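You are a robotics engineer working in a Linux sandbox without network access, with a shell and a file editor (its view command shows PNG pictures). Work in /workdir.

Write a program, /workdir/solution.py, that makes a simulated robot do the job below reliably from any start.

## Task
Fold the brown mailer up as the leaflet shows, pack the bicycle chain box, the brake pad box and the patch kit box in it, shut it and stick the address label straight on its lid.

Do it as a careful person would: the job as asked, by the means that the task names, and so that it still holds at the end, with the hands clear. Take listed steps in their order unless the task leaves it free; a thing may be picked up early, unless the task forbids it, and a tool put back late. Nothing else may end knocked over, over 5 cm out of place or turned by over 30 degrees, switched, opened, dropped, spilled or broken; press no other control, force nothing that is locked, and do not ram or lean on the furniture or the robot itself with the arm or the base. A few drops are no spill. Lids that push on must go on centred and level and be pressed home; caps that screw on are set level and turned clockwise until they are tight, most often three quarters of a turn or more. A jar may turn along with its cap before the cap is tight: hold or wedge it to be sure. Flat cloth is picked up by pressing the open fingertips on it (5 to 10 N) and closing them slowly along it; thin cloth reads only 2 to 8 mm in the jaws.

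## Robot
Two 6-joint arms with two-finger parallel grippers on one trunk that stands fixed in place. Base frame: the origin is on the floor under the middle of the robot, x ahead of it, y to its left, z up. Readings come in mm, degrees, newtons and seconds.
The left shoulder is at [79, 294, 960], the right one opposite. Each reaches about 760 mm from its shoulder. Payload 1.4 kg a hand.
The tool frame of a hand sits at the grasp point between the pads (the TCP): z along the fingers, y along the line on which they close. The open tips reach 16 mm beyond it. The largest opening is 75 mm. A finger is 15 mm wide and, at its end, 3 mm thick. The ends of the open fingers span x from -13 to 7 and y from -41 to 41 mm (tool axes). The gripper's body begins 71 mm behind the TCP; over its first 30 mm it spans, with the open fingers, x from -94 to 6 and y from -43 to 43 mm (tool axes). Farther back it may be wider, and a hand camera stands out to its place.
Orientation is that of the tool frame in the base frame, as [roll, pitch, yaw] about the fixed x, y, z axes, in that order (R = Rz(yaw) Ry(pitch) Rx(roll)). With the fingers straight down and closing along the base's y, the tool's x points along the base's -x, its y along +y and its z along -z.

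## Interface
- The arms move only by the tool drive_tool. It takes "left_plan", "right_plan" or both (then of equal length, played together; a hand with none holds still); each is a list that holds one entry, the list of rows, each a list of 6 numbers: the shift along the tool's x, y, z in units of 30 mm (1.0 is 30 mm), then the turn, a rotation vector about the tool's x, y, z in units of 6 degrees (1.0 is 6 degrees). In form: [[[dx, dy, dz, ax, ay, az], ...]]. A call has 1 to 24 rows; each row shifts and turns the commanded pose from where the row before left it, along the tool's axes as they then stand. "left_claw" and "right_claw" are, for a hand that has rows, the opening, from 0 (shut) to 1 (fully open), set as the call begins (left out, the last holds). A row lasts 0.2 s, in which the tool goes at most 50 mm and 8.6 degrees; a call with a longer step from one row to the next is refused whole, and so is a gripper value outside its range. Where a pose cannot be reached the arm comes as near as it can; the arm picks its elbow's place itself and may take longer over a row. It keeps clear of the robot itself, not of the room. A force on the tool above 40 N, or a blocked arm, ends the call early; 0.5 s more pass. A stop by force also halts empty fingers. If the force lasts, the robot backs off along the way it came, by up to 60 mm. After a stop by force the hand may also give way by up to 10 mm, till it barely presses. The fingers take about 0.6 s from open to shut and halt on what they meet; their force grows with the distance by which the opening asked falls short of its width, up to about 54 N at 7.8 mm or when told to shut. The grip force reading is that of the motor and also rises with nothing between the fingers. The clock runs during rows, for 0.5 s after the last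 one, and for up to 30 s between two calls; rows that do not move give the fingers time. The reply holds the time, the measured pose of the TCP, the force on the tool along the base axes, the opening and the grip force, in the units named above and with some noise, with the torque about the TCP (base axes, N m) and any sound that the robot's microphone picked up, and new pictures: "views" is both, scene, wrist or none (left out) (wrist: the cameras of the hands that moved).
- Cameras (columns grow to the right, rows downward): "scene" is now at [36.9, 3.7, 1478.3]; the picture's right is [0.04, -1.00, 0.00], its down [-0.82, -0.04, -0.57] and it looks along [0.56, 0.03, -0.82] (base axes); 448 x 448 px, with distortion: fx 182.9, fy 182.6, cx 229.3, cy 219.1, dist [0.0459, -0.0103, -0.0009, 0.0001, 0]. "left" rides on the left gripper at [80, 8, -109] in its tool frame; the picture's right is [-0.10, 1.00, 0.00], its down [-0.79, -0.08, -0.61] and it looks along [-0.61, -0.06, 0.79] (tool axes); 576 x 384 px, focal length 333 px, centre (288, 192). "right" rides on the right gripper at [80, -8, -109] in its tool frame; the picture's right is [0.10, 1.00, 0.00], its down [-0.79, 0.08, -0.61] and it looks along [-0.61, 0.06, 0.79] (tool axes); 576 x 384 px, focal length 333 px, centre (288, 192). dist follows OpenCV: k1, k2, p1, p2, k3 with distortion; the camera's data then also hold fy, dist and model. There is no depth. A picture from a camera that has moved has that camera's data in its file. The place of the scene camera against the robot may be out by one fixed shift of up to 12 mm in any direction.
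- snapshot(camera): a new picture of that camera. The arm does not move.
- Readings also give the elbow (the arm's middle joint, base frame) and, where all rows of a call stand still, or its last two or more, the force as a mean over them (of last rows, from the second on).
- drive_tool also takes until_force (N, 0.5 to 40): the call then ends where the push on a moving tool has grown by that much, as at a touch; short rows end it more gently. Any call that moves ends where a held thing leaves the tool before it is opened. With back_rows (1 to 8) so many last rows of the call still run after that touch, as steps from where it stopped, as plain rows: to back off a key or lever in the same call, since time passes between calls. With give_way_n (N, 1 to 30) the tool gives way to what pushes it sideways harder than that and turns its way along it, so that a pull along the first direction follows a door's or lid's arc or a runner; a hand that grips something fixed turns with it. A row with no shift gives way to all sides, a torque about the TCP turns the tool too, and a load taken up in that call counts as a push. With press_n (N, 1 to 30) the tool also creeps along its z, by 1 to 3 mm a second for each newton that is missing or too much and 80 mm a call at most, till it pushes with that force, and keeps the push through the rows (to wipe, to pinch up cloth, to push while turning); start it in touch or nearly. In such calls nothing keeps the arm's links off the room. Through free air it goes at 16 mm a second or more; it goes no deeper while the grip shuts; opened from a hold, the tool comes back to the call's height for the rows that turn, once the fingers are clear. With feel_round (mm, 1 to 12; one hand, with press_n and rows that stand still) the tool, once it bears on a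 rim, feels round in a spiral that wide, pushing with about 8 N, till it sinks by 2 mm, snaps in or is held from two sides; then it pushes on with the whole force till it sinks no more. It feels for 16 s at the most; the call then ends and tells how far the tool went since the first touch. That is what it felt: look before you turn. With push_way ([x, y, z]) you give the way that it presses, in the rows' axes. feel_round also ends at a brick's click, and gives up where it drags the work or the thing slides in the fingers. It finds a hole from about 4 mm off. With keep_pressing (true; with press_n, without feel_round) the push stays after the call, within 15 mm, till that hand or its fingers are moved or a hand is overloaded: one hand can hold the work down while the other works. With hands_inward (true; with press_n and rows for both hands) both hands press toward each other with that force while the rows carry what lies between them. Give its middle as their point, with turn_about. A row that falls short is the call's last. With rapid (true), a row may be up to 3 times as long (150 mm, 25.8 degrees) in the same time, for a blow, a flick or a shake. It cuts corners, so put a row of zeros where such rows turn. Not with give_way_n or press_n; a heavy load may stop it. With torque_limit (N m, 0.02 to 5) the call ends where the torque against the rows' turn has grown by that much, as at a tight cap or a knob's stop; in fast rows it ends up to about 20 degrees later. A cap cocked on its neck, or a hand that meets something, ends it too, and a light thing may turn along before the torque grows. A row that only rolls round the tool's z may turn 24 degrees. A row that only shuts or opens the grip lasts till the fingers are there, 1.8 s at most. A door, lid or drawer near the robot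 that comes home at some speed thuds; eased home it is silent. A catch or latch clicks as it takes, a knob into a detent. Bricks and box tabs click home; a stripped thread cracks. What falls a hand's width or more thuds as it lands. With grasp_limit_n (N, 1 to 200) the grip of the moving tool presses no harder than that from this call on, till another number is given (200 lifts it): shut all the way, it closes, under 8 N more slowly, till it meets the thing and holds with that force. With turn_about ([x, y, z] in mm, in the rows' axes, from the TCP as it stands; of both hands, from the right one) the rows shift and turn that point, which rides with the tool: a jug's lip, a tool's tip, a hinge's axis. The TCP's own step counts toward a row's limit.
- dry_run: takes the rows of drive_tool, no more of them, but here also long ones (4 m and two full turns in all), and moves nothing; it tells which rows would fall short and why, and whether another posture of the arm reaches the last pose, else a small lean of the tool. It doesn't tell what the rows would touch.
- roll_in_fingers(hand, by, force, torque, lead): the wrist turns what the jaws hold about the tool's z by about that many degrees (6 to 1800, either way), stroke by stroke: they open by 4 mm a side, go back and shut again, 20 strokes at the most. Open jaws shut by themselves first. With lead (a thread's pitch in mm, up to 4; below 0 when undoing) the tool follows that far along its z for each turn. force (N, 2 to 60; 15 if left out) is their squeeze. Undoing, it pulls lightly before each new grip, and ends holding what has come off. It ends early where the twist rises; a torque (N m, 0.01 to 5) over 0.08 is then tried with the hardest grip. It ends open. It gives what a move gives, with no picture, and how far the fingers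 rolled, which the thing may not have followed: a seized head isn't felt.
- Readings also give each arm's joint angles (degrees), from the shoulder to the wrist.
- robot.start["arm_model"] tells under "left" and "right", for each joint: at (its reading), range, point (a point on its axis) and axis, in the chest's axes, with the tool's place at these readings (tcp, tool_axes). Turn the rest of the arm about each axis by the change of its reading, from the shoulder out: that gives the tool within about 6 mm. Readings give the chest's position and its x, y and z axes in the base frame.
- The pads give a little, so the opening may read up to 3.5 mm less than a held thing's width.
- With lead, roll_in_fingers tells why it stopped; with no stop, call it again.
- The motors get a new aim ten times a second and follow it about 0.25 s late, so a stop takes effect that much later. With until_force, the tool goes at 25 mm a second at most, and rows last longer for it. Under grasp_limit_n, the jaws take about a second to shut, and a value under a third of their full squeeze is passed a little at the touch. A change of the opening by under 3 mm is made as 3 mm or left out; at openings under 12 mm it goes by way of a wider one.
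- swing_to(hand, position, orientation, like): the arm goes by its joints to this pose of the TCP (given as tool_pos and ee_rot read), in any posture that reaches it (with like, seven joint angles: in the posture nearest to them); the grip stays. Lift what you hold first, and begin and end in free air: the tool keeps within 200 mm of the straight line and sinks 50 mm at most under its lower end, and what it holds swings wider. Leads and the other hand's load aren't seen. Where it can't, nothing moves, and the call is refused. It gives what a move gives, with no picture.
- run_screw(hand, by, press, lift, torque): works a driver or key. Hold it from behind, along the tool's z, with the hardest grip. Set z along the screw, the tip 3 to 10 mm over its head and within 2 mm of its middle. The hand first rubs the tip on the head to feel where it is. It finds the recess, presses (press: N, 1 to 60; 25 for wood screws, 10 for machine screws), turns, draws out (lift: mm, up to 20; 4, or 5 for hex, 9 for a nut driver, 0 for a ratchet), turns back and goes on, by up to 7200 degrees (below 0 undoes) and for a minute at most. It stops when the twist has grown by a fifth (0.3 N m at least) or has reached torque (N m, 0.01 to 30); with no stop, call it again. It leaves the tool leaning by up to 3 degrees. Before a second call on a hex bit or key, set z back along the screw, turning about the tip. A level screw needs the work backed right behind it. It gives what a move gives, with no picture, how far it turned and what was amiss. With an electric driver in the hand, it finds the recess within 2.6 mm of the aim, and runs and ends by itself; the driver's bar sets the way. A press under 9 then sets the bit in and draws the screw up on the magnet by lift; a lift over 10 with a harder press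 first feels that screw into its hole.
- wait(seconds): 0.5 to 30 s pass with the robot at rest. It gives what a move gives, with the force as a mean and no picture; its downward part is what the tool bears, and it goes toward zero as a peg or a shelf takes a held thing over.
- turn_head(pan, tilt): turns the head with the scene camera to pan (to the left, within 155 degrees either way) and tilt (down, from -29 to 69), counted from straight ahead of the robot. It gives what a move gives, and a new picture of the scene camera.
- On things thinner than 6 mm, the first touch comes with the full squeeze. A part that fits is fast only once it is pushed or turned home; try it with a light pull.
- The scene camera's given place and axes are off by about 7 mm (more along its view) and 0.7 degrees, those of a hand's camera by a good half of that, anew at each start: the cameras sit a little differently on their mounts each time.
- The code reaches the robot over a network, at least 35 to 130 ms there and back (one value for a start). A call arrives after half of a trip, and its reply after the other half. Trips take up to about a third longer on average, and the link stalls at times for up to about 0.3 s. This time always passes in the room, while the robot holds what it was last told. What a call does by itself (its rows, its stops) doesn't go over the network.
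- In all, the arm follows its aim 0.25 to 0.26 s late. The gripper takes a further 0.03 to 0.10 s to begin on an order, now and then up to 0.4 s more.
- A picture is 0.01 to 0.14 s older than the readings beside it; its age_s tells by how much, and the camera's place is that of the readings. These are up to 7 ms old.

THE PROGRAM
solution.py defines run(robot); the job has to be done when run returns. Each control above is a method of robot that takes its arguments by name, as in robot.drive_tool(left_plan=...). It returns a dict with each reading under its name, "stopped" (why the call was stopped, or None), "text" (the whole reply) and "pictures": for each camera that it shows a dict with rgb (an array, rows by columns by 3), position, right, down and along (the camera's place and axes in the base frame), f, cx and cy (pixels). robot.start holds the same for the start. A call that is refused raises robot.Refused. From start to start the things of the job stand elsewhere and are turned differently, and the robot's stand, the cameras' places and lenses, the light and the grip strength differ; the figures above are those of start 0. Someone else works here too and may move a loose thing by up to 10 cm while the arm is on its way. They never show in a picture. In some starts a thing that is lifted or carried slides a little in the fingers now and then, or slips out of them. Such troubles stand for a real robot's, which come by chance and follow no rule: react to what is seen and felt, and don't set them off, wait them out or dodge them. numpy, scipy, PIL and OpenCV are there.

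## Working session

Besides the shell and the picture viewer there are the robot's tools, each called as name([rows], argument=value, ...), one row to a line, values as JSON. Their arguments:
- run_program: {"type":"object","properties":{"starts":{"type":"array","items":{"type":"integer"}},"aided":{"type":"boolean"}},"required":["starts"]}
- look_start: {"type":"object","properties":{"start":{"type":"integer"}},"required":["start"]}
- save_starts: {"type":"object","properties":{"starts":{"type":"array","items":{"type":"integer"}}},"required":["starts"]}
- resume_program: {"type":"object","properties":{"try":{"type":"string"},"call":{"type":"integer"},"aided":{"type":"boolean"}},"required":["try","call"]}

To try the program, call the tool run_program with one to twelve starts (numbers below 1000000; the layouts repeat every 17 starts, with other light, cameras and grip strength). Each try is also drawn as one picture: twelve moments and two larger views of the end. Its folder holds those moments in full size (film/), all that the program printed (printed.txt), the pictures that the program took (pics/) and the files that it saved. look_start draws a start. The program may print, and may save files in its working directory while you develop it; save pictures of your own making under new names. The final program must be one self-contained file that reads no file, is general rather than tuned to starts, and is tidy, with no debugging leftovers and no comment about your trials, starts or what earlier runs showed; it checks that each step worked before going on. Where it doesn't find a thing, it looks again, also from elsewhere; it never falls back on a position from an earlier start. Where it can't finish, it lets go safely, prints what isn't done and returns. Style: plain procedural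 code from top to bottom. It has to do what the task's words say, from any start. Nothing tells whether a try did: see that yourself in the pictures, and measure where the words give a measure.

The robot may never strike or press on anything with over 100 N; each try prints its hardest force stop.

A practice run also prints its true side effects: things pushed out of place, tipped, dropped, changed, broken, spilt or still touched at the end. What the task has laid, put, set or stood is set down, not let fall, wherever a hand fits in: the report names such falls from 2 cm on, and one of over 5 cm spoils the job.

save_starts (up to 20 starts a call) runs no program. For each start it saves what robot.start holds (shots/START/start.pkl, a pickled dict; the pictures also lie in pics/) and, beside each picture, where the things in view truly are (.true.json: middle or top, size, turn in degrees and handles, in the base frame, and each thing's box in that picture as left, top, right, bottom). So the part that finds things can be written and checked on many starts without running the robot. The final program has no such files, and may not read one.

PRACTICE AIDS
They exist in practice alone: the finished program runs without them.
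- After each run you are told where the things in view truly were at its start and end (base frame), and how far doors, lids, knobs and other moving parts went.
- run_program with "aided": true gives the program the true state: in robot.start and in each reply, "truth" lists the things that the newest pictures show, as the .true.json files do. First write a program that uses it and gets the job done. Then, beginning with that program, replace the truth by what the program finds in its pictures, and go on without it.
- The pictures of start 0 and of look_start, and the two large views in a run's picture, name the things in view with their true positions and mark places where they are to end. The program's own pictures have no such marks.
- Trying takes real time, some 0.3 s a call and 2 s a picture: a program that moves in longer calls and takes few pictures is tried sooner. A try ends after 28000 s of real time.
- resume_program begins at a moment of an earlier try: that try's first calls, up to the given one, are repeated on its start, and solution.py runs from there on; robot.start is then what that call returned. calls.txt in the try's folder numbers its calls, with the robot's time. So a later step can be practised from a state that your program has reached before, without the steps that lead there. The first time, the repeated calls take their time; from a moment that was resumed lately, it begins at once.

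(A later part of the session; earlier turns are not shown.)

```bash
cd /workdir; cat dev/base.py dev/core.py
```

```text
import numpy as np, pickle, cv2, math
from scipy.spatial.transform import Rotation as Rot
from scipy.optimize import least_squares
np.set_printoptions(precision=1, suppress=True, linewidth=160)
def cs(a): a = math.radians(a); return math.cos(a), math.sin(a)
def rx(a): c, s = cs(a); return np.array([[1, 0, 0], [0, c, -s], [0, s, c]])
def ry(a): c, s = cs(a); return np.array([[c, 0, s], [0, 1, 0], [-s, 0, c]])
def rz(a): c, s = cs(a); return np.array([[c, -s, 0], [s, c, 0], [0, 0, 1]])
def eul(R): return Rot.from_matrix(R).as_euler('xyz', degrees=True).tolist()
def mat(e): return Rot.from_euler('xyz', e, degrees=True).as_matrix()
DOWN = np.diag([-1., 1, -1])
KP = {'left': np.array([[60,300,919],[80,300,960],[80,300,1224],[20,300,1469],[20,300,1543],[20,300,1543.]]),
      'right': np.array([[60,-300,919],[80,-300,960],[80,-300,1224],[20,-300,1469],[20,-300,1543],[20,-300,1543.]])}
KA = {'left': np.array([[0,0,-1],[0,1,0],[0,1,0],[0,1,0],[-1,0,0],[0,1,0.]]),
      'right': np.array([[0,0,1],[0,1,0],[0,1,0],[0,1,0],[1,0,0],[0,1,0.]])}
KT = {'left': (np.array([64,133.7,1543.]), np.array([[1,0,0],[0,0,-1],[0,1,0.]])),
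      'right': (np.array([64,-133.7,1543.]), np.array([[1,0,0],[0,0,1],[0,-1,0.]]))}
QLO = np.array([-148,-88,2,-88,2,-118.]); QHI = np.array([173,118,175,88,178,118.])
def rod(a, t):
    K = np.array([[0,-a[2],a[1]],[a[2],0,-a[0]],[-a[1],a[0],0]])
    return np.eye(3)+np.sin(t)*K+(1-np.cos(t))*K@K
def fk(h, q, full=False):
    R = np.eye(3); t = np.zeros(3); P=[]; A=[]
    for i in range(6):
        p = R@KP[h][i]+t; a = R@KA[h][i]; P.append(p); A.append(a)
        M = rod(a, np.radians(q[i])); R = M@R; t = M@(t-p)+p
    if full: return R@KT[h][0]+t, R@KT[h][1], np.array(P), np.array(A)
    return R@KT[h][0]+t, R@KT[h][1]
def ik(h, p, R):
    """Closed form, elbow up.  Returns joint angles (deg) or None."""
    s = 1 if h == 'left' else -1
    w = np.asarray(p, float) - 166.3*R[:, 2] - 44*R[:, 0]
    d = w - np.array([60, 300*s, 960]); az = np.arctan2(d[1], d[0]); r = np.hypot(d[0], d[1]) - 20
    Z = rod([0, 0, 1.], -az); z = Z@R[:, 2]
    q6 = np.arccos(np.clip(-s*z[1], -1, 1)); ph = np.arctan2(z[0], z[2]) % (2*np.pi)
    if ph > 1.6*np.pi: ph -= 2*np.pi
    r -= 74*np.sin(ph); hz = d[2] - 74*np.cos(ph)
    l1 = 264; l2 = np.hypot(60, 245); D = np.hypot(r, hz); c = (D*D-l1*l1-l2*l2)/(2*l1*l2)
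    if abs(c) > 1: return None
    e = np.arccos(c); q2 = np.arctan2(r, hz) - np.arctan2(l2*np.sin(e), l1+l2*np.cos(e)); q4 = e + np.arctan2(60, 245)
    q = np.degrees([-s*az, q2, q4, ph-q2-q4, q6, 0])
    R0 = rz(math.degrees(az))@ry(math.degrees(ph))@rx(-s*q[4])@KT[h][1]; M = R0.T@R
    q[5] = np.degrees(np.arctan2(M[1, 0], M[0, 0]))*(-s)
    return q
def margin(h, p, R):
    q = ik(h, p, R)
    return -99 if q is None else float(np.min(np.minimum(q-QLO, QHI-q)))
def q6(r, h): return np.delete(np.array(r[h+'_joint angles'], float), 2)
TABLE = 750.; CARD = 3.
HANDS = ('left', 'right')
SIDE = {'left': 1, 'right': -1}
S = {}
def unit(v): v = np.asarray(v, float); return v/np.linalg.norm(v)
def rv(R): return Rot.from_matrix(R).as_rotvec()
def ex(w): return Rot.from_rotvec(w).as_matrix()
def P(*a): print(*a, file=S['out'], flush=True)
def begin(robot):
    S.update(robot=robot, read=robot.start, cal={h: np.zeros(15) for h in HANDS}, views=[], tips={h: [] for h in HANDS}, out=open('out.txt', 'w'))
    S['cmd'] = {h: read_pose(h) for h in HANDS}
def read_pose(h): return np.array(S['read'][h+'_tool_pos'], float), mat(S['read'][h+'_ee_rot'])
def shifted(h, p, R, off):
    q = ik(h, p, R)
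    if q is None: q = q6(S['read'], h); p0, R0 = fk(h, q); p1, R1 = fk(h, q+off); return p+p1-p0, R1@R0.T@R
    return fk(h, q+off)
def pose(h):
    q = q6(S['read'], h); p0, R0 = fk(h, q); p1, R1 = fk(h, q+S['cal'][h][:6]); p, R = read_pose(h)
    return p+p1-p0+S['cal'][h][12:], R1@R0.T@R
def to_cmd(h, p, R): return shifted(h, p-S['cal'][h][12:], R, -S['cal'][h][:6])
def aim(h): p, R = shifted(h, *S['cmd'][h], S['cal'][h][:6]); return p+S['cal'][h][12:], R
def camera(h, p, R, cal):
    return R@MOUNT[h][1]@ex(np.radians(cal[9:12])), p+R@(MOUNT[h][0]+cal[6:9])
def note(r):
    if 'time' in r: S['read'] = r
    return r
def swing(h, p, R):
    pc, Rc = to_cmd(h, np.array(p, float), R)
    r = note(S['robot'].swing_to(hand=h, position=pc.tolist(), orientation=eul(Rc)))
    S['cmd'][h] = read_pose(h) if r['stopped'] else (pc, Rc)
    if r['stopped']: P('STOP', r['stopped'])
    return r
def between(a, b, t): return a[0]+(b[0]-a[0])*t, a[1]@ex(rv(a[1].T@b[1])*t)
def drive(cmds, claw=None, **kw):
    """cmds: hand -> list of commanded poses, one a row"""
    n = max(len(c) for c in cmds.values()); last = {k: kw.pop(k) for k in ('views',) if k in kw}
    for i in range(0, n, 24):
        args = dict(kw); ends = {}
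        for h, c in cmds.items():
            c = (c+[c[-1]]*n)[i:min(n, i+24)]; rows = []; p, R = S['cmd'][h]
            for p1, R1 in c:
                rows.append(np.r_[R.T@(p1-p)/30, np.degrees(rv(R.T@R1))/6].tolist()); p, R = p1, R1
            args[h+'_plan'] = [rows]; ends[h] = (p, R)
            if claw and h in claw and i == 0: args[h+'_claw'] = float(np.clip(claw[h]/75, 0, 1))
        if i+24 >= n: args.update(last)
        r = note(S['robot'].drive_tool(**args)); S['cmd'].update(ends)
        if 'short' in r['text']: P('SHORT', [l[-60:] for l in r['text'].split('\n') if 'short' in l])
        if r['stopped']:
            P('STOP', r['stopped'])
            for h in cmds: S['cmd'][h] = read_pose(h)
            break
    return r
def go(paths, step=25., turn=7., claw=None, rest=0, **kw):
    """paths: hand -> list of true poses; hands pass their waypoints together"""
    n = max(len(w) for w in paths.values()); out = {h: [] for h in paths}; cur = {h: aim(h) for h in paths}
    for i in range(n):
        nxt = {h: (np.array(w[min(i, len(w)-1)][0], float), w[min(i, len(w)-1)][1]) for h, w in paths.items()}
        k = int(np.ceil(max(max(np.linalg.norm(nxt[h][0]-cur[h][0])/step, np.degrees(np.linalg.norm(rv(cur[h][1].T@nxt[h][1])))/turn, 1e-6) for h in paths)))
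        for h in paths: out[h] += [to_cmd(h, *between(cur[h], nxt[h], (j+1)/k)) for j in range(k)]
        cur = nxt
    for h in paths: out[h] += [out[h][-1]]*rest
    return drive(out, claw, **kw)
def grip(claw, rows=2, **kw): return drive({h: [S['cmd'][h]]*rows for h in claw}, claw, **kw)
def settle(goals, tol=0.8, tries=3):
    for _ in range(tries):
        todo = {}
        for h, (p, R) in goals.items():
            pm, Rm = pose(h); pa, Ra = aim(h)
            if np.linalg.norm(p-pm) > tol: todo[h] = [(pa+(p-pm), R@Rm.T@Ra)]
        if not todo: break
        go(todo)
def photo(h): 
    r = S['robot'].snapshot(camera=h); S['truth'] = r.get('truth')
    S.setdefault('known', {}).update({''.join(w[0] for w in t['name'].split()[2:]): t['now'] for t in S['truth'] or [] if 'now' in t and t['name'].startswith('brown')})
    return r['pictures'][h]
def box_frame(b=None):
    b = S['box'] if b is None else b
    return rz(b[2]), np.array([b[0], b[1], TABLE+CARD])
def W(x, y, z=0.):
    Rm, tm = box_frame(); return Rm@np.array([x, y, z-CARD], float)+tm
def survey(h, pic=None):
    pic = photo(h) if pic is None else pic; t = find_tips(pic, h, S['read'][h+'_width'])
    if t is not None: S['tips'][h].append((S['read'][h+'_width'], t, pic))
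    R, c = camera(h, *pose(h), S['cal'][h]); Rm, tm = box_frame(); f = fit_flat(pic, R, c, Rm, tm)
    if f is None or len(f[2]) < 60: P('no fit'); return False
    q = q6(S['read'], h); p0, R0 = fk(h, q); p, Rr = read_pose(h)
    T = np.eye(6); T[3:, 3:] = Rm.T
    cov = T@f[7]@T.T+np.diag([np.radians(.15)**2]*3+[.6**2]*3)
    S['views'].append(dict(h=h, q=q, dp=p-p0, dR=R0.T@Rr, R=Rm.T@f[0], c=Rm.T@(f[1]-tm), white=np.linalg.inv(np.linalg.cholesky(cov)), lay=S['lay']))
    P('view', h, len(f[2]), np.round(np.median(abs(f[2])), 2), t is not None)
    return True
def calibrate():
    lays = sorted({v['lay'] for v in S['views']}); S['lays'][S['lay']] = S['box']
    sig = np.array([.5, .5, .5, 2.5, 2.5, 2.5, 3, 3, 3, .35, .35, .35, 5, 5, 4])
    def res(x):
        cal = {'left': x[:15], 'right': x[15:30]}; out = [x[:30]/np.tile(sig, 2)]
        for v in S['views']:
            h = v['h']; i = 30+3*lays.index(v['lay']); Rm, tm = box_frame(x[i:i+3])
            p, R = fk(h, v['q']+cal[h][:6]); Rc, c = camera(h, p+v['dp']+cal[h][12:], R@v['dR'], cal[h])
            out.append(v['white']@np.r_[rv(v['R'].T@Rm.T@Rc), Rm.T@(c-tm)-v['c']])
        for h in HANDS:
            Rc, c = camera(h, np.zeros(3), np.eye(3), cal[h])
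            for w, t, pic in S['tips'][h]: out.append((project(pic, Rc, c, tip_points(w))-t).ravel()/.6)
        return np.concatenate(out)
    s = least_squares(res, np.concatenate([S['cal']['left'], S['cal']['right']]+[S['lays'][k] for k in lays]), loss='soft_l1', f_scale=2)
    S['cal'] = {'left': s.x[:15], 'right': s.x[15:30]}
    for i, k in enumerate(lays): S['lays'][k] = s.x[30+3*i:33+3*i]
    S['box'] = S['lays'][S['lay']]
    P('cal', s.x[:15], s.x[15:30], S['box'], 'rms', np.round(np.sqrt(np.mean(s.fun**2)), 2))
def hand_R(z, y):
    z = unit(z); y = unit(np.array(y, float)-z*(np.array(y, float)@z)); return np.array([np.cross(y, z), y, z]).T
def view_pose(h, target, yaw, pitch, roll, dist):
    s = SIDE[h]; R = rz(-s*yaw)@ry(-pitch)@rx(s*roll)@DOWN
    return np.array(target)-R@unit([-0.42, 0, 0.9])*dist-R@MOUNT[h][0], R
PARK = {'left': (np.array([230., 300, 960]), rz(-30)@DOWN), 'right': (np.array([230., -300, 960]), rz(30)@DOWN)}
def survey_all():
    for h in HANDS:
        for k, (yaw, pitch, roll, dist) in enumerate([(0, 5, 0, 350), (75, 5, 0, 330), (10, 15, -30, 330), (45, 25, 15, 320)]):
            for extra in (0, 5, 10, 15, 20, 25):
                p, R = view_pose(h, W(0, 15), yaw, pitch+extra, roll, dist)
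                if margin(h, p, R) > 5: break
            p[2] = max(p[2], 860)
            swing(h, p, R); grip({h: 75 if k in (0, 3) else 0}, 3); survey(h)
        calibrate(); swing(h, *PARK[h])
def truth(names=None, cam='scene'):
    r = S['robot'].snapshot(camera=cam); T = r.get('truth') or []
    return ' '.join('%s=%s' % (''.join(w[0] for w in t['name'].split()[2:]), round(t['now'])) if 'now' in t else 'BOX%s %s t%s' % (t['centre'], t['yaw'], t['tilt']) for t in T if t['name'].startswith('brown mailer') and 'centre' in t)
def restore(robot, path):
    begin(robot); S.update(pickle.load(open(path, 'rb'))); S['read'] = robot.start
def keep(name):
    pickle.dump({k: v for k, v in S.items() if k not in ('robot', 'out')}, open(name+'.pkl', 'wb')); P('KEEP', name, S.get('base', 0)+len(S['robot'].log)-1)
def M(p): Rm, tm = box_frame(); return Rm.T@(np.array(p)-tm)+[0, 0, CARD]
def BR(): return rz(S['box'][2])
def TIP(w=0, s=0): return np.array([0., s*(w/2+1.7), 16.])
def place(pt, R, tip=TIP()): return W(*pt)-R@tip, R
def where(h, tip=TIP()): p, R = pose(h); return M(p+R@tip)
def HR(h, yaw=0, pitch=0, roll=0):
    """yaw 0: body toward the lid, jaws across; yaw>0 body turns to the far side; pitch>0 fingers lean to the body's side; roll>0 fingers lean to the far side"""
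    s = SIDE[h]; return BR()@rz(90-s*yaw)@ry(-pitch)@rx(-s*roll)@DOWN
def put(h, pt, R, tip=TIP()): return place((-SIDE[h]*pt[0], pt[1], pt[2]), R, tip)
def got(h, tip=TIP()): return where(h, tip)*[-SIDE[h], 1, 1]
def other(h): return 'right' if h == 'left' else 'left'
def capsules(h, p, R):
    q = ik(h, p, R)
    if q is None: return None
    _, _, J, _ = fk(h, q, True); T = lambda *v: p+R@np.array(v, float)
    return [(J[1], J[2], 45), (J[2], J[3], 42), (J[3], J[4], 42), (J[4], T(-44, 0, -110), 36), (T(-78, 26, -86), T(-8, 26, -86), 20), (T(-78, -26, -86), T(-8, -26, -86), 20),
            (T(0, 0, 5), T(-25, 0, -60), 10), (T(-20, 0, -112), T(80, 0, -112), 16)]
def beads(caps):
    t = np.linspace(0, 1, 9)[:, None]
    return np.vstack([a+(b-a)*t for a, b, r in caps]), np.repeat([r for a, b, r in caps], 9)
def gap(A, B):
    a, ra = beads(capsules('left', *A)); b, rb = beads(capsules('right', *B))
    return (np.linalg.norm(a[:, None]-b, axis=2)-ra[:, None]-rb).min()
STIFF = np.array([80, 80, 80, 10.5, 10.5, 10.5]); STICK = np.array([.2, .3, .2, .3, .3, .3])
def pushing(h, pR, F, tip=TIP()):
    """the aim that makes the tip, resting at this pose, push with F"""
    p, R = pR; q = ik(h, p, R); _, _, J, A = fk(h, q, True)
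    dq = np.degrees(np.einsum('ij,ij->i', A, np.cross((p+R@tip-J)/1000, F))/STIFF)
    return fk(h, q+dq+STICK*np.tanh(dq/.2))
def angles(T, only=None):
    d = {''.join(w[0] for w in t['name'].split()[2:]): round(t['now']) for t in T or [] if t['name'].startswith('brown mailer') and 'now' in t}
    b = [t for t in T or [] if t['name'] == 'brown mailer']
    return ' '.join('%s=%d' % (k, v) for k, v in sorted(d.items()) if (v if only is None else k in only))+(' B%s %d t%d' % (np.array(b[0]['centre']).astype(int), b[0]['yaw'], b[0]['tilt']) if b else '')
def seen(h, tip):
    pic = photo(h); p, R = pose(h); Rc, c = camera(h, p, R, S['cal'][h]); f = fit_flat(pic, Rc, c, *box_frame())
    if f is None: return None
    Rt = f[0]@(R.T@Rc).T; return M(f[1]-Rt@(R.T@(c-p))+Rt@tip)*[-SIDE[h], 1, 1]
def hold(h, pt, o, force=20., up=50):
    R = HR(h, *o); hp = put(h, pt, R)
    go({h: [put(h, (pt[0], pt[1], pt[2]+up), R)]}, claw={h: 0})
    go({h: [put(h, (pt[0], pt[1], pt[2]+8), R), hp, pushing(h, hp, [0, 0, -force])]}, step=8, rest=1); S['held', h] = (pt, R)
def unhold(h, up=50):
    pt, R = S['held', h]; go({h: [put(h, pt, R), put(h, (pt[0], pt[1], pt[2]+up), R)]}, step=12)
def retruth(cam):
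    photo(cam); b = [t for t in S['truth'] if t['name'] == 'brown mailer']
    if b: S['box'] = np.array([b[0]['centre'][0], b[0]['centre'][1], b[0]['yaw']])+S['gauge']
    P('box', S['box'], angles(S['truth']))
def MIR(h): return np.diag([-SIDE[h], 1., 1])
def hand(h, z, x):
    """orientation from the fingers' direction and the camera's side, in the hand's mirrored mailer frame"""
    z = unit(BR()@MIR(h)@np.array(z, float)); x = BR()@MIR(h)@np.array(x, float); x = unit(x-z*(x@z))
    return np.array([x, np.cross(z, x), z]).T
def vec(h, v): return BR()@MIR(h)@np.array(v, float)
def finger(h, R, w, side): return TIP(w, np.sign(R[:, 1]@vec(h, side)))
def force(h): return MIR(h)@BR().T@-np.array(S['read'][h+'_wrist_force'])
def C(a): return math.cos(math.radians(a))
def Sn(a): return math.sin(math.radians(a))
def again(robot, run, call):
    begin(robot); S.update(pickle.loads(pickle.load(open('/workdir/runs/%s/states.pkl' % run, 'rb'))[call])); S['base'] = call
    if 'time' in robot.start: S['read'] = robot.start
def mark(name): P('MARK', name, S.get('base', 0)+len(S['robot'].log)-1)
def true(key):
    return S['known'][key]
def lag(h):
    """how far the joints trail their command, degrees"""
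    return ik(h, *S['cmd'][h])-ik(h, *read_pose(h))
def led(h, pR, d):
    q = ik(h, *pR)
    if q is None: raise RuntimeError('out of reach %s %s' % (h, M(pR[0])))
    return fk(h, q+d)
def track(h, poses, gain=1., most=(4, 6, 5, 16, 14, 8), limit=16., **kw):
    """follows the poses one by one, leading the command by the lag that the load causes"""
    for pR in poses:
        k = gain*min(1, limit/(np.linalg.norm(S['read'][h+'_wrist_force'])+1e-9))
        r = go({h: [led(h, pR, np.clip(lag(h)*k, -np.array(most), most))]}, **kw)
        if r['stopped']: break
    return r
def relax(h):
    """takes the command back to where the hand is, so that it does not jump when it lets go"""
    go({h: [pose(h)]}, step=10, rest=1)
def setup(robot):
    begin(robot); m = [t for t in robot.start['truth'] if t['name'] == 'brown mailer'][0]; b = np.array([m['centre'][0], m['centre'][1], m['yaw']])
    S['box'] = b.copy(); S['lay'] = 0; S['lays'] = {}
    for h in HANDS: swing(h, *PARK[h])
    survey_all(); S['gauge'] = S['box']-b; mark('cal')
def tbox(cam):
    photo(cam); b = [t for t in S['truth'] if t['name'] == 'brown mailer'][0]; return np.array([b['centre'][0], b['centre'][1], b['yaw']])
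def leaning(h, yaw, out=0., near=0.):
    """fingers down with the hand's camera toward the robot (yaw 0) or outward (yaw 90), then the hand leans outward and toward the robot"""
    T = ex(np.radians([near, out, 0])); return hand(h, T@[0, 0, -1.], T@[Sn(yaw), -C(yaw), 0])
def full(name):
    T = {}
    for c in ('scene', 'left', 'right'): photo(c); T.update({t['name']: t for t in S['truth']})
    P('FULL', name, angles(list(T.values())))
```

```bash
cd /workdir; cat dev/mailer.py dev/skills.py dev/steps.py; cat dev/e27.py dev/log.py
```

```text
def mirror(poly): return [(-x, y) for x, y in poly[::-1]]
def both(poly): return poly+mirror(poly)
PANELS = {'base': (None, None, None, both([(88.4, -49.2), (88.4, 49.2)])),
          'fw': ('base', (0, -49.2), (-1, 0), both([(0.1, -93.8), (5, -95.2), (8.7, -99), (10, -104), (85, -104), (85, -49.2)])),
          'bw': ('base', (0, 49.2), (1, 0), both([(85, 49.2), (85, 104)])),
          'l': ('bw', (0, 104), (1, 0), both([(80, 104), (77, 107), (77, 199)])),
          'tf': ('l', (0, 199), (1, 0), both([(72.8, 199), (72.8, 226), (70.3, 236), (63.3, 244.3), (50, 248.2)]))}
for k, s in (('r', 1), ('l', -1)):
    for name, parent, x, poly in [('fe', 'fw', 85, [(85, -102), (104.4, -101.2), (130, -86), (130, -56.2), (127.5, -52.7), (85, -52.7)]),
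                                  ('be', 'bw', 85, [(85, 52.7), (127.5, 52.7), (130, 56.2), (130, 86), (104.4, 101.2), (85, 102)]),
                                  ('lw', 'l', 77, [(77, 107), (80.3, 107), (90.9, 110.1), (102.2, 117.5), (113.8, 132.1), (123.3, 147.6), (123.3, 176.5), (77, 192)]),
                                  ('ow', 'base', 88.4, [(88.4, -50.7), (143.6, -50.7), (143.6, 50.7), (88.4, 50.7)]),
                                  ('wt', k+'ow', 143.6, [(143.6, -46.7), (150.3, -46.5), (150.3, 46.5), (143.6, 46.7)]),
                                  ('iw', k+'wt', 150.3, [(150.3, -46.5), (203.8, -44), (203.8, 44), (150.3, 46.5)])]:
        PANELS[k+name] = (parent, (s*x, 0), (0, -s), poly if s > 0 else mirror(poly))
def frames(ang):
    """panel -> (R, t) that take flat coordinates (z from the card's middle) to the mailer's frame"""
    F = {'base': (np.eye(3), np.array([0, 0, 1.5]))}
    for name, (parent, pt, axis, poly) in PANELS.items():
        if parent:
            R = rod([axis[0], axis[1], 0], np.radians(ang.get(name, 0))); c = np.array([pt[0], pt[1], 0.]); Rp, tp = F[parent]
            F[name] = (Rp@R, Rp@(c-R@c)+tp)
    return F
U_, Y_, Z_ = np.eye(3)
def st(h, n, t=TIP(), pic=True):
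    if pic: photo(h)
    P(n, got(h, t), force(h), angles(S['truth']) if pic else '')
def press(h, pt, R, f, tip=TIP(), up=45):
    go({h: [put(h, np.add(pt, [0, 0, up]), R, tip)]})
    hp = put(h, pt, R, tip)
    go({h: [put(h, np.add(pt, [0, 0, 8]), R, tip), hp, pushing(h, hp, [0, 0, -f], tip)]}, step=8, rest=1); S['held', h] = (pt, R, tip)
def lift(h, up=50):
    pt, R, tip = S['held', h]; go({h: [put(h, pt, R, tip), put(h, np.add(pt, [0, 0, up]), R, tip)]}, step=12)
def drag(h, goal, f=8.):
    start = S['box'].copy(); pt = (0, 0, 3)
    ori = lambda: hand(h, -Z_, (.5, -1, 0))
    swing(h, *put(h, (0, 0, 50), ori())); grip({h: 75}); press(h, pt, ori(), f)
    n = int(max(np.linalg.norm(goal[:2]-start[:2])/15, abs(goal[2]-start[2])/4))+1; lead = np.zeros(3)
    for s in list(np.linspace(0, 1, n+1)[1:])+[1, 1]:
        S['box'] = start+(goal-start)*s; p, R = put(h, pt, ori())
        go({h: [pushing(h, (p+lead, R), [0, 0, -f])]})
        e = p-pose(h)[0]; lead[:2] += .8*e[:2]
    st(h, 'dragged'); S['held', h] = (pt, ori(), TIP()); lift(h)
def wall_hand(h, d, lam): return hand(h, -(C(lam)*d+Sn(lam)*U_), C(lam)*U_-Sn(lam)*d)
def front_dir(a): return np.array([0, -C(a), Sn(a)])
def back_dir(a): return np.array([0, C(a), Sn(a)])
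FRONT = np.array([0, -49.2, 1.5]); BACK = np.array([0, 49.2, 1.5])
def catch(h, at, out, pivot, length, top, back, n=8., side=0., R=None):
    """lifts a flat edge by friction; out: away from the crease"""
    at = np.array(at, float); out = np.array(out, float)
    if R is None: R = hand(h, -out*Sn(6.5)-Z_*C(6.5), np.cross(Z_, out) if out[1] else -Y_); t = finger(h, R, 50, out)
    else: t = finger(h, R, 50, out)+[5, 0, 0]
    way = lambda a: out*C(a)+Z_*Sn(a)
    arc = lambda a, r: put(h, pivot+way(a)*r, R, t)
    push = lambda a, r, n, up: pushing(h, arc(a, r), vec(h, -n*way(a)+up*way(a+90)+side*n*np.cross(Z_, out)), t)
    def radius(): g = got(h, t)-pivot; return np.hypot(g@out, g[2])
    swing(h, *put(h, pivot+out*(length+9)+Z_*50, R, t))
    go({h: [put(h, pivot+out*(length+9)+Z_*30, R, t)]}, claw={h: 50})
    go({h: [put(h, pivot+out*(length+9)+Z_*6, R, t), push(0, length+9, 0, -2)]}, step=8, rest=1)
    go({h: [push(0, length+2, 1, -2), push(0, length+2, .6*n, -2)]}, step=6, rest=1)
    go({h: [push(0, radius(), n, -2)]}, step=6, rest=1)
    for a in np.arange(top % 8, top+1, 8.): go({h: [push(a, radius(), n, 1.5 if a > 8 else .7)]}, step=5)
    st(h, 'top', t); S['robot'].wait(seconds=2)
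    r = radius()
    go({h: [push(top+(back-top)*s, r, n*(1-s), 1.5*(1-s)) for s in (.25, .5, .75, 1)]+[arc(back, r+22)]}, step=6); st(h, 'out', t)
WALLS = {'fw': (FRONT, front_dir), 'bw': (BACK, back_dir)}
def wall_angle(h, key):
    n = MIR(h)@BR().T@pose(h)[1][:, 1]; return math.degrees(math.atan2(n[1]*(1 if key == 'fw' else -1), n[2])) % 180
def on_wall(h, key, u, r, lam, a):
    piv, way = WALLS[key]; return put(h, piv+u*U_+r*way(a), wall_hand(h, way(a), lam))
def turn_wall(h, key, u, r, lam, a0, a1, goal=None, f=4., poke=None):
    at_ = lambda a, f: pushing(h, on_wall(h, key, u, r, lam, a), [0, 0, -f])
    start = S['box'].copy(); goal = start if goal is None else np.array(goal, float); path = []
    for s in np.linspace(0, 1, 9): S['box'] = start+(goal-start)*min(1, 1.6*s); path.append(at_(a0+(a1-a0)*s, f*s))
    go({h: path}, turn=5, rest=1); a = a1
    for _ in range(3):
        e = a1-wall_angle(h, key)
        if abs(e) < 1: break
        a += e; go({h: [at_(a, f)]}, rest=1)
    st(h, 'top cmd %.0f hand %.1f' % (a, wall_angle(h, key))); poke() if poke else S['robot'].wait(seconds=3); rest = .585*a1
    go({h: [at_(x, 0) for x in np.linspace(a, rest+2, 6)]}, rest=1); relax(h); st(h, 'back hand %.1f' % wall_angle(h, key))
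    grip({h: 30}, 3); p, R = aim(h); go({h: [(p-70*R[:, 2], R)]}); st(h, 'free')
EDGE = np.array([5, 0, 16.])
def park(h): swing(h, *PARK[h])
def look(h): retruth(h)
def shove(h, poses, tip=TIP(), tol=1.2, tries=5, **kw):
    """pushes through the poses and goes on until the last one is reached"""
    track(h, poses, **kw)
    for _ in range(tries):
        p, R = pose(h)
        if np.linalg.norm(p+R@tip-poses[-1][0]-poses[-1][1]@tip) < tol: break
        track(h, poses[-1:], rest=1, **kw)
def ease(h, poses, **kw):
    """goes back through the poses while the lead fades"""
    d = lag(h); n = len(poses); go({h: [led(h, pR, d*(1-(i+1)/n)) for i, pR in enumerate(poses)]}, **kw)
def upright(h, p):
    r = np.r_[p[:2]-[60, 300*SIDE[h]], 0]; lean = np.clip((np.linalg.norm(r)-430)/4.5, 0, 35)
    return ex(np.radians(lean)*unit(np.cross(r, Z_)))@DOWN
def slide(goal, pts, f=8.):
    start = S['box'].copy(); goal = np.array(goal, float)
    def spot(h, s): Rm, tm = box_frame(start+(goal-start)*s*1.15); return Rm@[*pts[h], 0]+tm
    R = {h: upright(h, spot(h, .5)) for h in HANDS}; at_ = lambda h, p: (p-R[h]@TIP(), R[h])
    for h in HANDS: swing(h, *at_(h, spot(h, 0)+45*Z_))
    grip({h: 0 for h in HANDS})
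    go({h: [at_(h, spot(h, 0)+8*Z_), at_(h, spot(h, 0)), pushing(h, at_(h, spot(h, 0)), -f*Z_)] for h in HANDS}, step=10, rest=1)
    way = {h: spot(h, 1)-spot(h, 0) for h in HANDS}; n = int(max(np.linalg.norm(w) for w in way.values())/10)+2
    def drag_(h, s, k): v = spot(h, s+.02)-spot(h, s-.02); return pushing(h, at_(h, spot(h, s)), k*.55*f*unit(v+1e-6)*min(1, np.linalg.norm(way[h])/10)-f*Z_)
    go({h: [drag_(h, s, 1) for s in np.linspace(0, 1, n)]+[drag_(h, 1, 1), drag_(h, 1, 0), at_(h, spot(h, 1)), at_(h, spot(h, 1)+45*Z_)] for h in HANDS}, step=10)
    S['box'] = goal
def tip_up():
    R = hand('left', (-Sn(52)*C(15), -Sn(52)*Sn(15), -C(52)), U_)
    swing('left', *put('left', (28, 96, 60), R, EDGE)); grip({'left': 0}); press('left', (28, 96, 3), R, 22, EDGE)
    catch('right', (62, -104), -Y_, np.array([62, 49.2, 0]), 153, 46, 24, 7.5, -.2)
def stand(b):
    h = 'right'; u, r, lam = 55, 28, 35
    def carry(a, d=None):
        d = front_dir(np.interp(a, [20, 55, 90, 112], [45, 66, 92, 112]) if d is None else d)
        return put(h, BACK+u*U_+98.4*front_dir(a)+r*d, wall_hand(h, d, lam))
    R = wall_hand(h, front_dir(48), lam); p = put(h, BACK+u*U_+(98.4+r)*front_dir(b), R)[0]
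    go({h: [(p-70*R[:, 2], R)]}, claw={h: 40}); go({h: [(p-30*R[:, 2], R), (p, R)]}, step=12); settle({h: (p, R)}); grip({h: 0}, 5)
    track(h, [carry(a) for a in (22, 34, 46, 58, 70, 80, 90, 98, 105, 105)]); st(h, 'up'); S['robot'].wait(seconds=3)
    ease(h, [carry(a) for a in (95, 80, 66)], step=12); st(h, 'back')
    pt, R, tip = S['held', 'left']; lift('left', 20); go({'left': [put('left', (110, 96, 80), R, tip)]}); park('left')
    go({h: [carry(a, 70) for a in (50, 35, 20, 10, 5)]}, step=12); S['box'] = np.array([385, 35, -67.])
    go({h: [carry(5, 70), carry(0, 70)]}, step=8, turn=3, rest=1); st(h, 'down')
    turn_wall(h, 'fw', u, r, lam, 70, 85); look(h); park(h)
def back_wall(b):
    h = 'left'; a = max(b, 52); u, r, lam = 97, 42, 48
    p, R = on_wall(h, 'bw', u, r, lam, a); p = p+vec(h, 80*(back_dir(b)-back_dir(a)))*[1, 1, .3]
    swing(h, p-50*R[:, 2], R); grip({h: 40}); settle({h: (p-50*R[:, 2], R)}); st(h, 'pre'); track(h, [(p-25*R[:, 2], R), (p, R)]); st(h, 'in'); grip({h: 0}, 5); st(h, 'shut'); mark('backpinch')
    back_over(a)
def hold_flap(h, f=22):
    R = HR(h, -30, 0, 38); swing(h, *put(h, (135, 12, 90), R)); grip({h: 0}); press(h, (114, 12, 3), R, f, up=25)
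def leave_flap(h):
    pt, R, tip = S['held', h]; lift(h, 15); go({h: [put(h, (150, 12, 90), R)]}); park(h)
def front_wall(b, top=154):
    h = 'right'; hold_flap('left', 29); R = wall_hand(h, front_dir(45), 25); u = -45
    at_ = lambda a, r=46: put(h, FRONT+u*U_+r*front_dir(a)-4.5*front_dir(a+90), R)
    a0 = min(b-18, 70); p = at_(a0)[0]
    swing(h, p-50*R[:, 2], R); grip({h: 0}); go({h: [(p, R)]}, step=12)
    shove(h, [at_(a) for a in np.linspace(a0, top, 9)[1:]]); st(h, 'top'); S['robot'].wait(seconds=3)
    ease(h, [at_(a) for a in np.linspace(top, 85, 6)[1:]], step=10); p = at_(70)[0]; go({h: [(p, R), (p-50*R[:, 2], R)]}); st(h, 'free')
    leave_flap('left'); look(h); park(h)
EAR_HAND = {'bw': [(0, 0, 55, 0), (60, 0, 55, 0), (100, -20, 50, 15), (135, -32, 48, 30)],
            'fw': [(0, 115, 48, 30), (60, 110, 52, 15), (100, 90, 53, 3), (135, 78, 52, -3)]}
def nose(R, d):
    """the part of the shut fingertip that is foremost along d"""
    v = R.T@d; return np.array([7*np.tanh(3*v[0]), 3*np.tanh(3*v[1]), 16.])
def ear_lean(key, th): T = np.array(EAR_HAND[key]); return [np.interp(th, T[:, 0], T[:, i]) for i in (1, 2, 3)]
def ear_pose(h, key, a, th, s=35, r=15):
    piv, way = WALLS[key]; n = way(a+90); m = Sn(th)*U_-C(th)*n; R = leaning(h, *ear_lean(key, th))
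    return put(h, piv+85*U_+r*way(a)+s*(C(th)*U_+Sn(th)*n)+1.5*m, R, nose(R, vec(h, -m)))
def ear(h, key, a, top=135):
    at_ = lambda th: ear_pose(h, key, a, th)
    p, R = at_(-24); swing(h, p-55*R[:, 2], R); grip({h: 0}); go({h: [(p, R)]}, step=12)
    go({h: [at_(th) for th in np.linspace(0, top-15, 8)]}, step=5); st(h, 'near'); shove(h, [at_(top)], tol=2); st(h, 'top'); S['robot'].wait(seconds=2)
    ease(h, [at_(th) for th in np.linspace(top, 75, 4)[1:]], step=10); p, R = at_(60); go({h: [(p, R), (p-55*R[:, 2], R)]}); st(h, 'free')
def back_over(a, top=160):
    h = 'left'; u, r, lam = 97, 42, 48
    def poke():
        R = leaning('right', -35, 26, -10); at_ = lambda a: put('right', BACK+20*U_+44*back_dir(a)-4*back_dir(a+90), R)
        p = at_(118)[0]; swing('right', p-40*R[:, 2], R); grip({'right': 0}); go({'right': [(p, R), at_(135)]}, step=12)
        shove('right', [at_(x) for x in (140, 150, top)], tol=1, limit=13); st('right', 'poked'); S['robot'].wait(seconds=2)
        ease('right', [at_(140), at_(125)], step=10); go({'right': [(p-60*R[:, 2], R)]}); park('right')
    turn_wall(h, 'bw', u, r, lam, a, 150, (420, 95, -95), poke=poke); look(h); park(h)
def side_hand(h, out, near=35): return hand(h, (-Sn(out)*C(near), Sn(near), -C(out)*C(near)), (-Sn(out)*Sn(near), -C(near), -C(out)*Sn(near)))
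def side_catch(h, n=6., y=-18):
    R = side_hand(h, 6.5, 32); t = finger(h, R, 50, U_)+[5, 0, 0]; pivot = np.array([147, y, 0.]); way = lambda a: U_*C(a)+Z_*Sn(a)
    arc = lambda a, r: put(h, pivot+way(a)*r, R, t)
    push = lambda a, r, F: pushing(h, arc(a, r), vec(h, F), t)
    def polar(): g = got(h, t)-pivot; return math.degrees(math.atan2(g[2], g[0])), np.hypot(g[0], g[2])
    swing(h, *put(h, pivot+U_*67+Z_*45, R, t)); grip({h: 50})
    go({h: [put(h, pivot+U_*67+Z_*6, R, t), push(0, 67, -2*Z_)]}, step=8, rest=1)
    go({h: [push(0, 59, -U_-2*Z_), push(0, 59, -.6*n*U_-2*Z_)]}, step=6, rest=1)
    go({h: [push(0, polar()[1], -n*U_-2*Z_)]}, step=6, rest=1)
    for _ in range(10):
        a, r = polar(); P('   %.0f %.0f' % (a, r), force(h))
        if a > 46: break
        go({h: [push(max(a, 0)+(9 if a < 5 else 13), r, -n*way(a+3)+(.7+a/22)*way(a+90))]}, step=5)
    st(h, 'top', t); S['robot'].wait(seconds=1.5)
    go({h: [push(a-8, r, -.7*n*way(a-8)), push(a-16, r, -.4*n*way(a-16)), arc(a-22, r), arc(a-26, r+20), put(h, (235, y, 60), R, t)]}, step=7); st(h, 'out', t)
RAISE = ((204, 9, 44, 25), (196, 16, 44, 25), (184, 36, 45, 27), (166, 58, 46, 30), (141, 75, 48, 33), (118, 78, 50, 35), (104, 68, 50, 35), (96, 55, 50, 35), (92, 44, 50, 35))
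def side_up(h):
    at_ = lambda u, z, out, near: put(h, (u, -14, z) if u > 130 else (u, 0, z), side_hand(h, out, near))
    go({h: [at_(228, 50, 44, 25)]}, claw={h: 0}, rest=1); go({h: [at_(222, 9, 44, 25), at_(*RAISE[0])]}, step=10); st(h, 'under')
    for k in (RAISE[1:3], RAISE[3:5], RAISE[5:7], RAISE[7:]): go({h: [at_(*x) for x in k]}, step=6); st(h, 'raise')
    shove(h, [at_(*RAISE[-1])], tol=2); st(h, 'side up')
def wedge(psi, r=36., s=36., t1=90.):
    """where the outer and the inner fingertip touch the double wall"""
    e = lambda a: np.array([C(a), 0, Sn(a)]); A = np.array([88.4, 0, 1.5])
    return A+r*e(t1)+3.2*e(t1-90), A+55.2*e(t1)+6.7*e(t1+psi/2)+s*e(t1+psi)+3.2*e(t1+psi-90)
def roll_pose(h, psi):
    O, I = wedge(psi, np.interp(psi, [100, 170], [38, 27]), np.interp(psi, [100, 170], [36, 30])); d = I-O
    out = max(0, math.degrees(math.atan2(d[2], -d[0]))); w = np.linalg.norm(d)-3.4; R = side_hand(h, out)
    return put(h, O, R, finger(h, R, w, U_)), w, out
def roll_in(h):
    (p, R), w, out = roll_pose(h, 70); I = wedge(40, 38, 37)[1]
    go({h: [put(h, (92, 0, 68), side_hand(h, 48)), put(h, (84, 0, 88), side_hand(h, 46)), put(h, I, R)]}, step=8); st(h, 'high')
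    for x in (w/3, 2*w/3, w): go({h: [put(h, I, R, finger(h, R, x, -U_))]}, claw={h: x}, rest=1)
    st(h, 'open')
    for psi in (70, 85, 100, 118, 135, 150, 162, 173):
        pR, w, out = roll_pose(h, psi); r = track(h, [pR], claw={h: w}, rest=1, limit=9); st(h, 'roll %d' % psi, finger(h, pR[1], S['read'][h+'_width'], U_)); sound(r)
    sound(grip({h: 0}, 5)); st(h, 'shut %.1f' % S['read'][h+'_width'])
    relax(h); grip({h: 35}, 3); p, R = aim(h); go({h: [(p-70*R[:, 2], R)]}); st(h, 'free')
def sound(r):
    for l in r['text'].split('\n'):
        if 'sound' in l or 'click' in l: P('SOUND', l[:100])
def main(robot):
    again(robot,'041_start12',228)
    roll_in('right'); full('rolled'); mark('rolled')
def light(v):
    if isinstance(v, dict): return {k: light(x) for k, x in v.items() if k not in ('rgb', 'robot', 'out', 'text')}
    if isinstance(v, (list, tuple)): return type(v)(light(x) for x in v)
    return v
class Log:
    """Development only: records every call and its reply."""
    def __init__(s, robot):
        s.r = robot; s.log = [('start', {}, robot.start)]; s.start = robot.start; s.Refused = robot.Refused; s.states = {}
    def state(s): s.states[S.get('base', 0)+len(s.log)-1] = pickle.dumps(light(S))
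    def __getattr__(s, n):
        f = getattr(s.r, n)
        def g(**k):
            s.state(); r = f(**k); s.log.append((n, k, r)); return r
        return g
    def save(s):
        s.state(); pickle.dump(s.log, open('log.pkl', 'wb')); pickle.dump(s.states, open('states.pkl', 'wb'))
def run(robot):
    L = Log(robot)
    try: main(L)
    except Exception:
        import traceback; P(traceback.format_exc()[-900:])
    finally: L.save()
```

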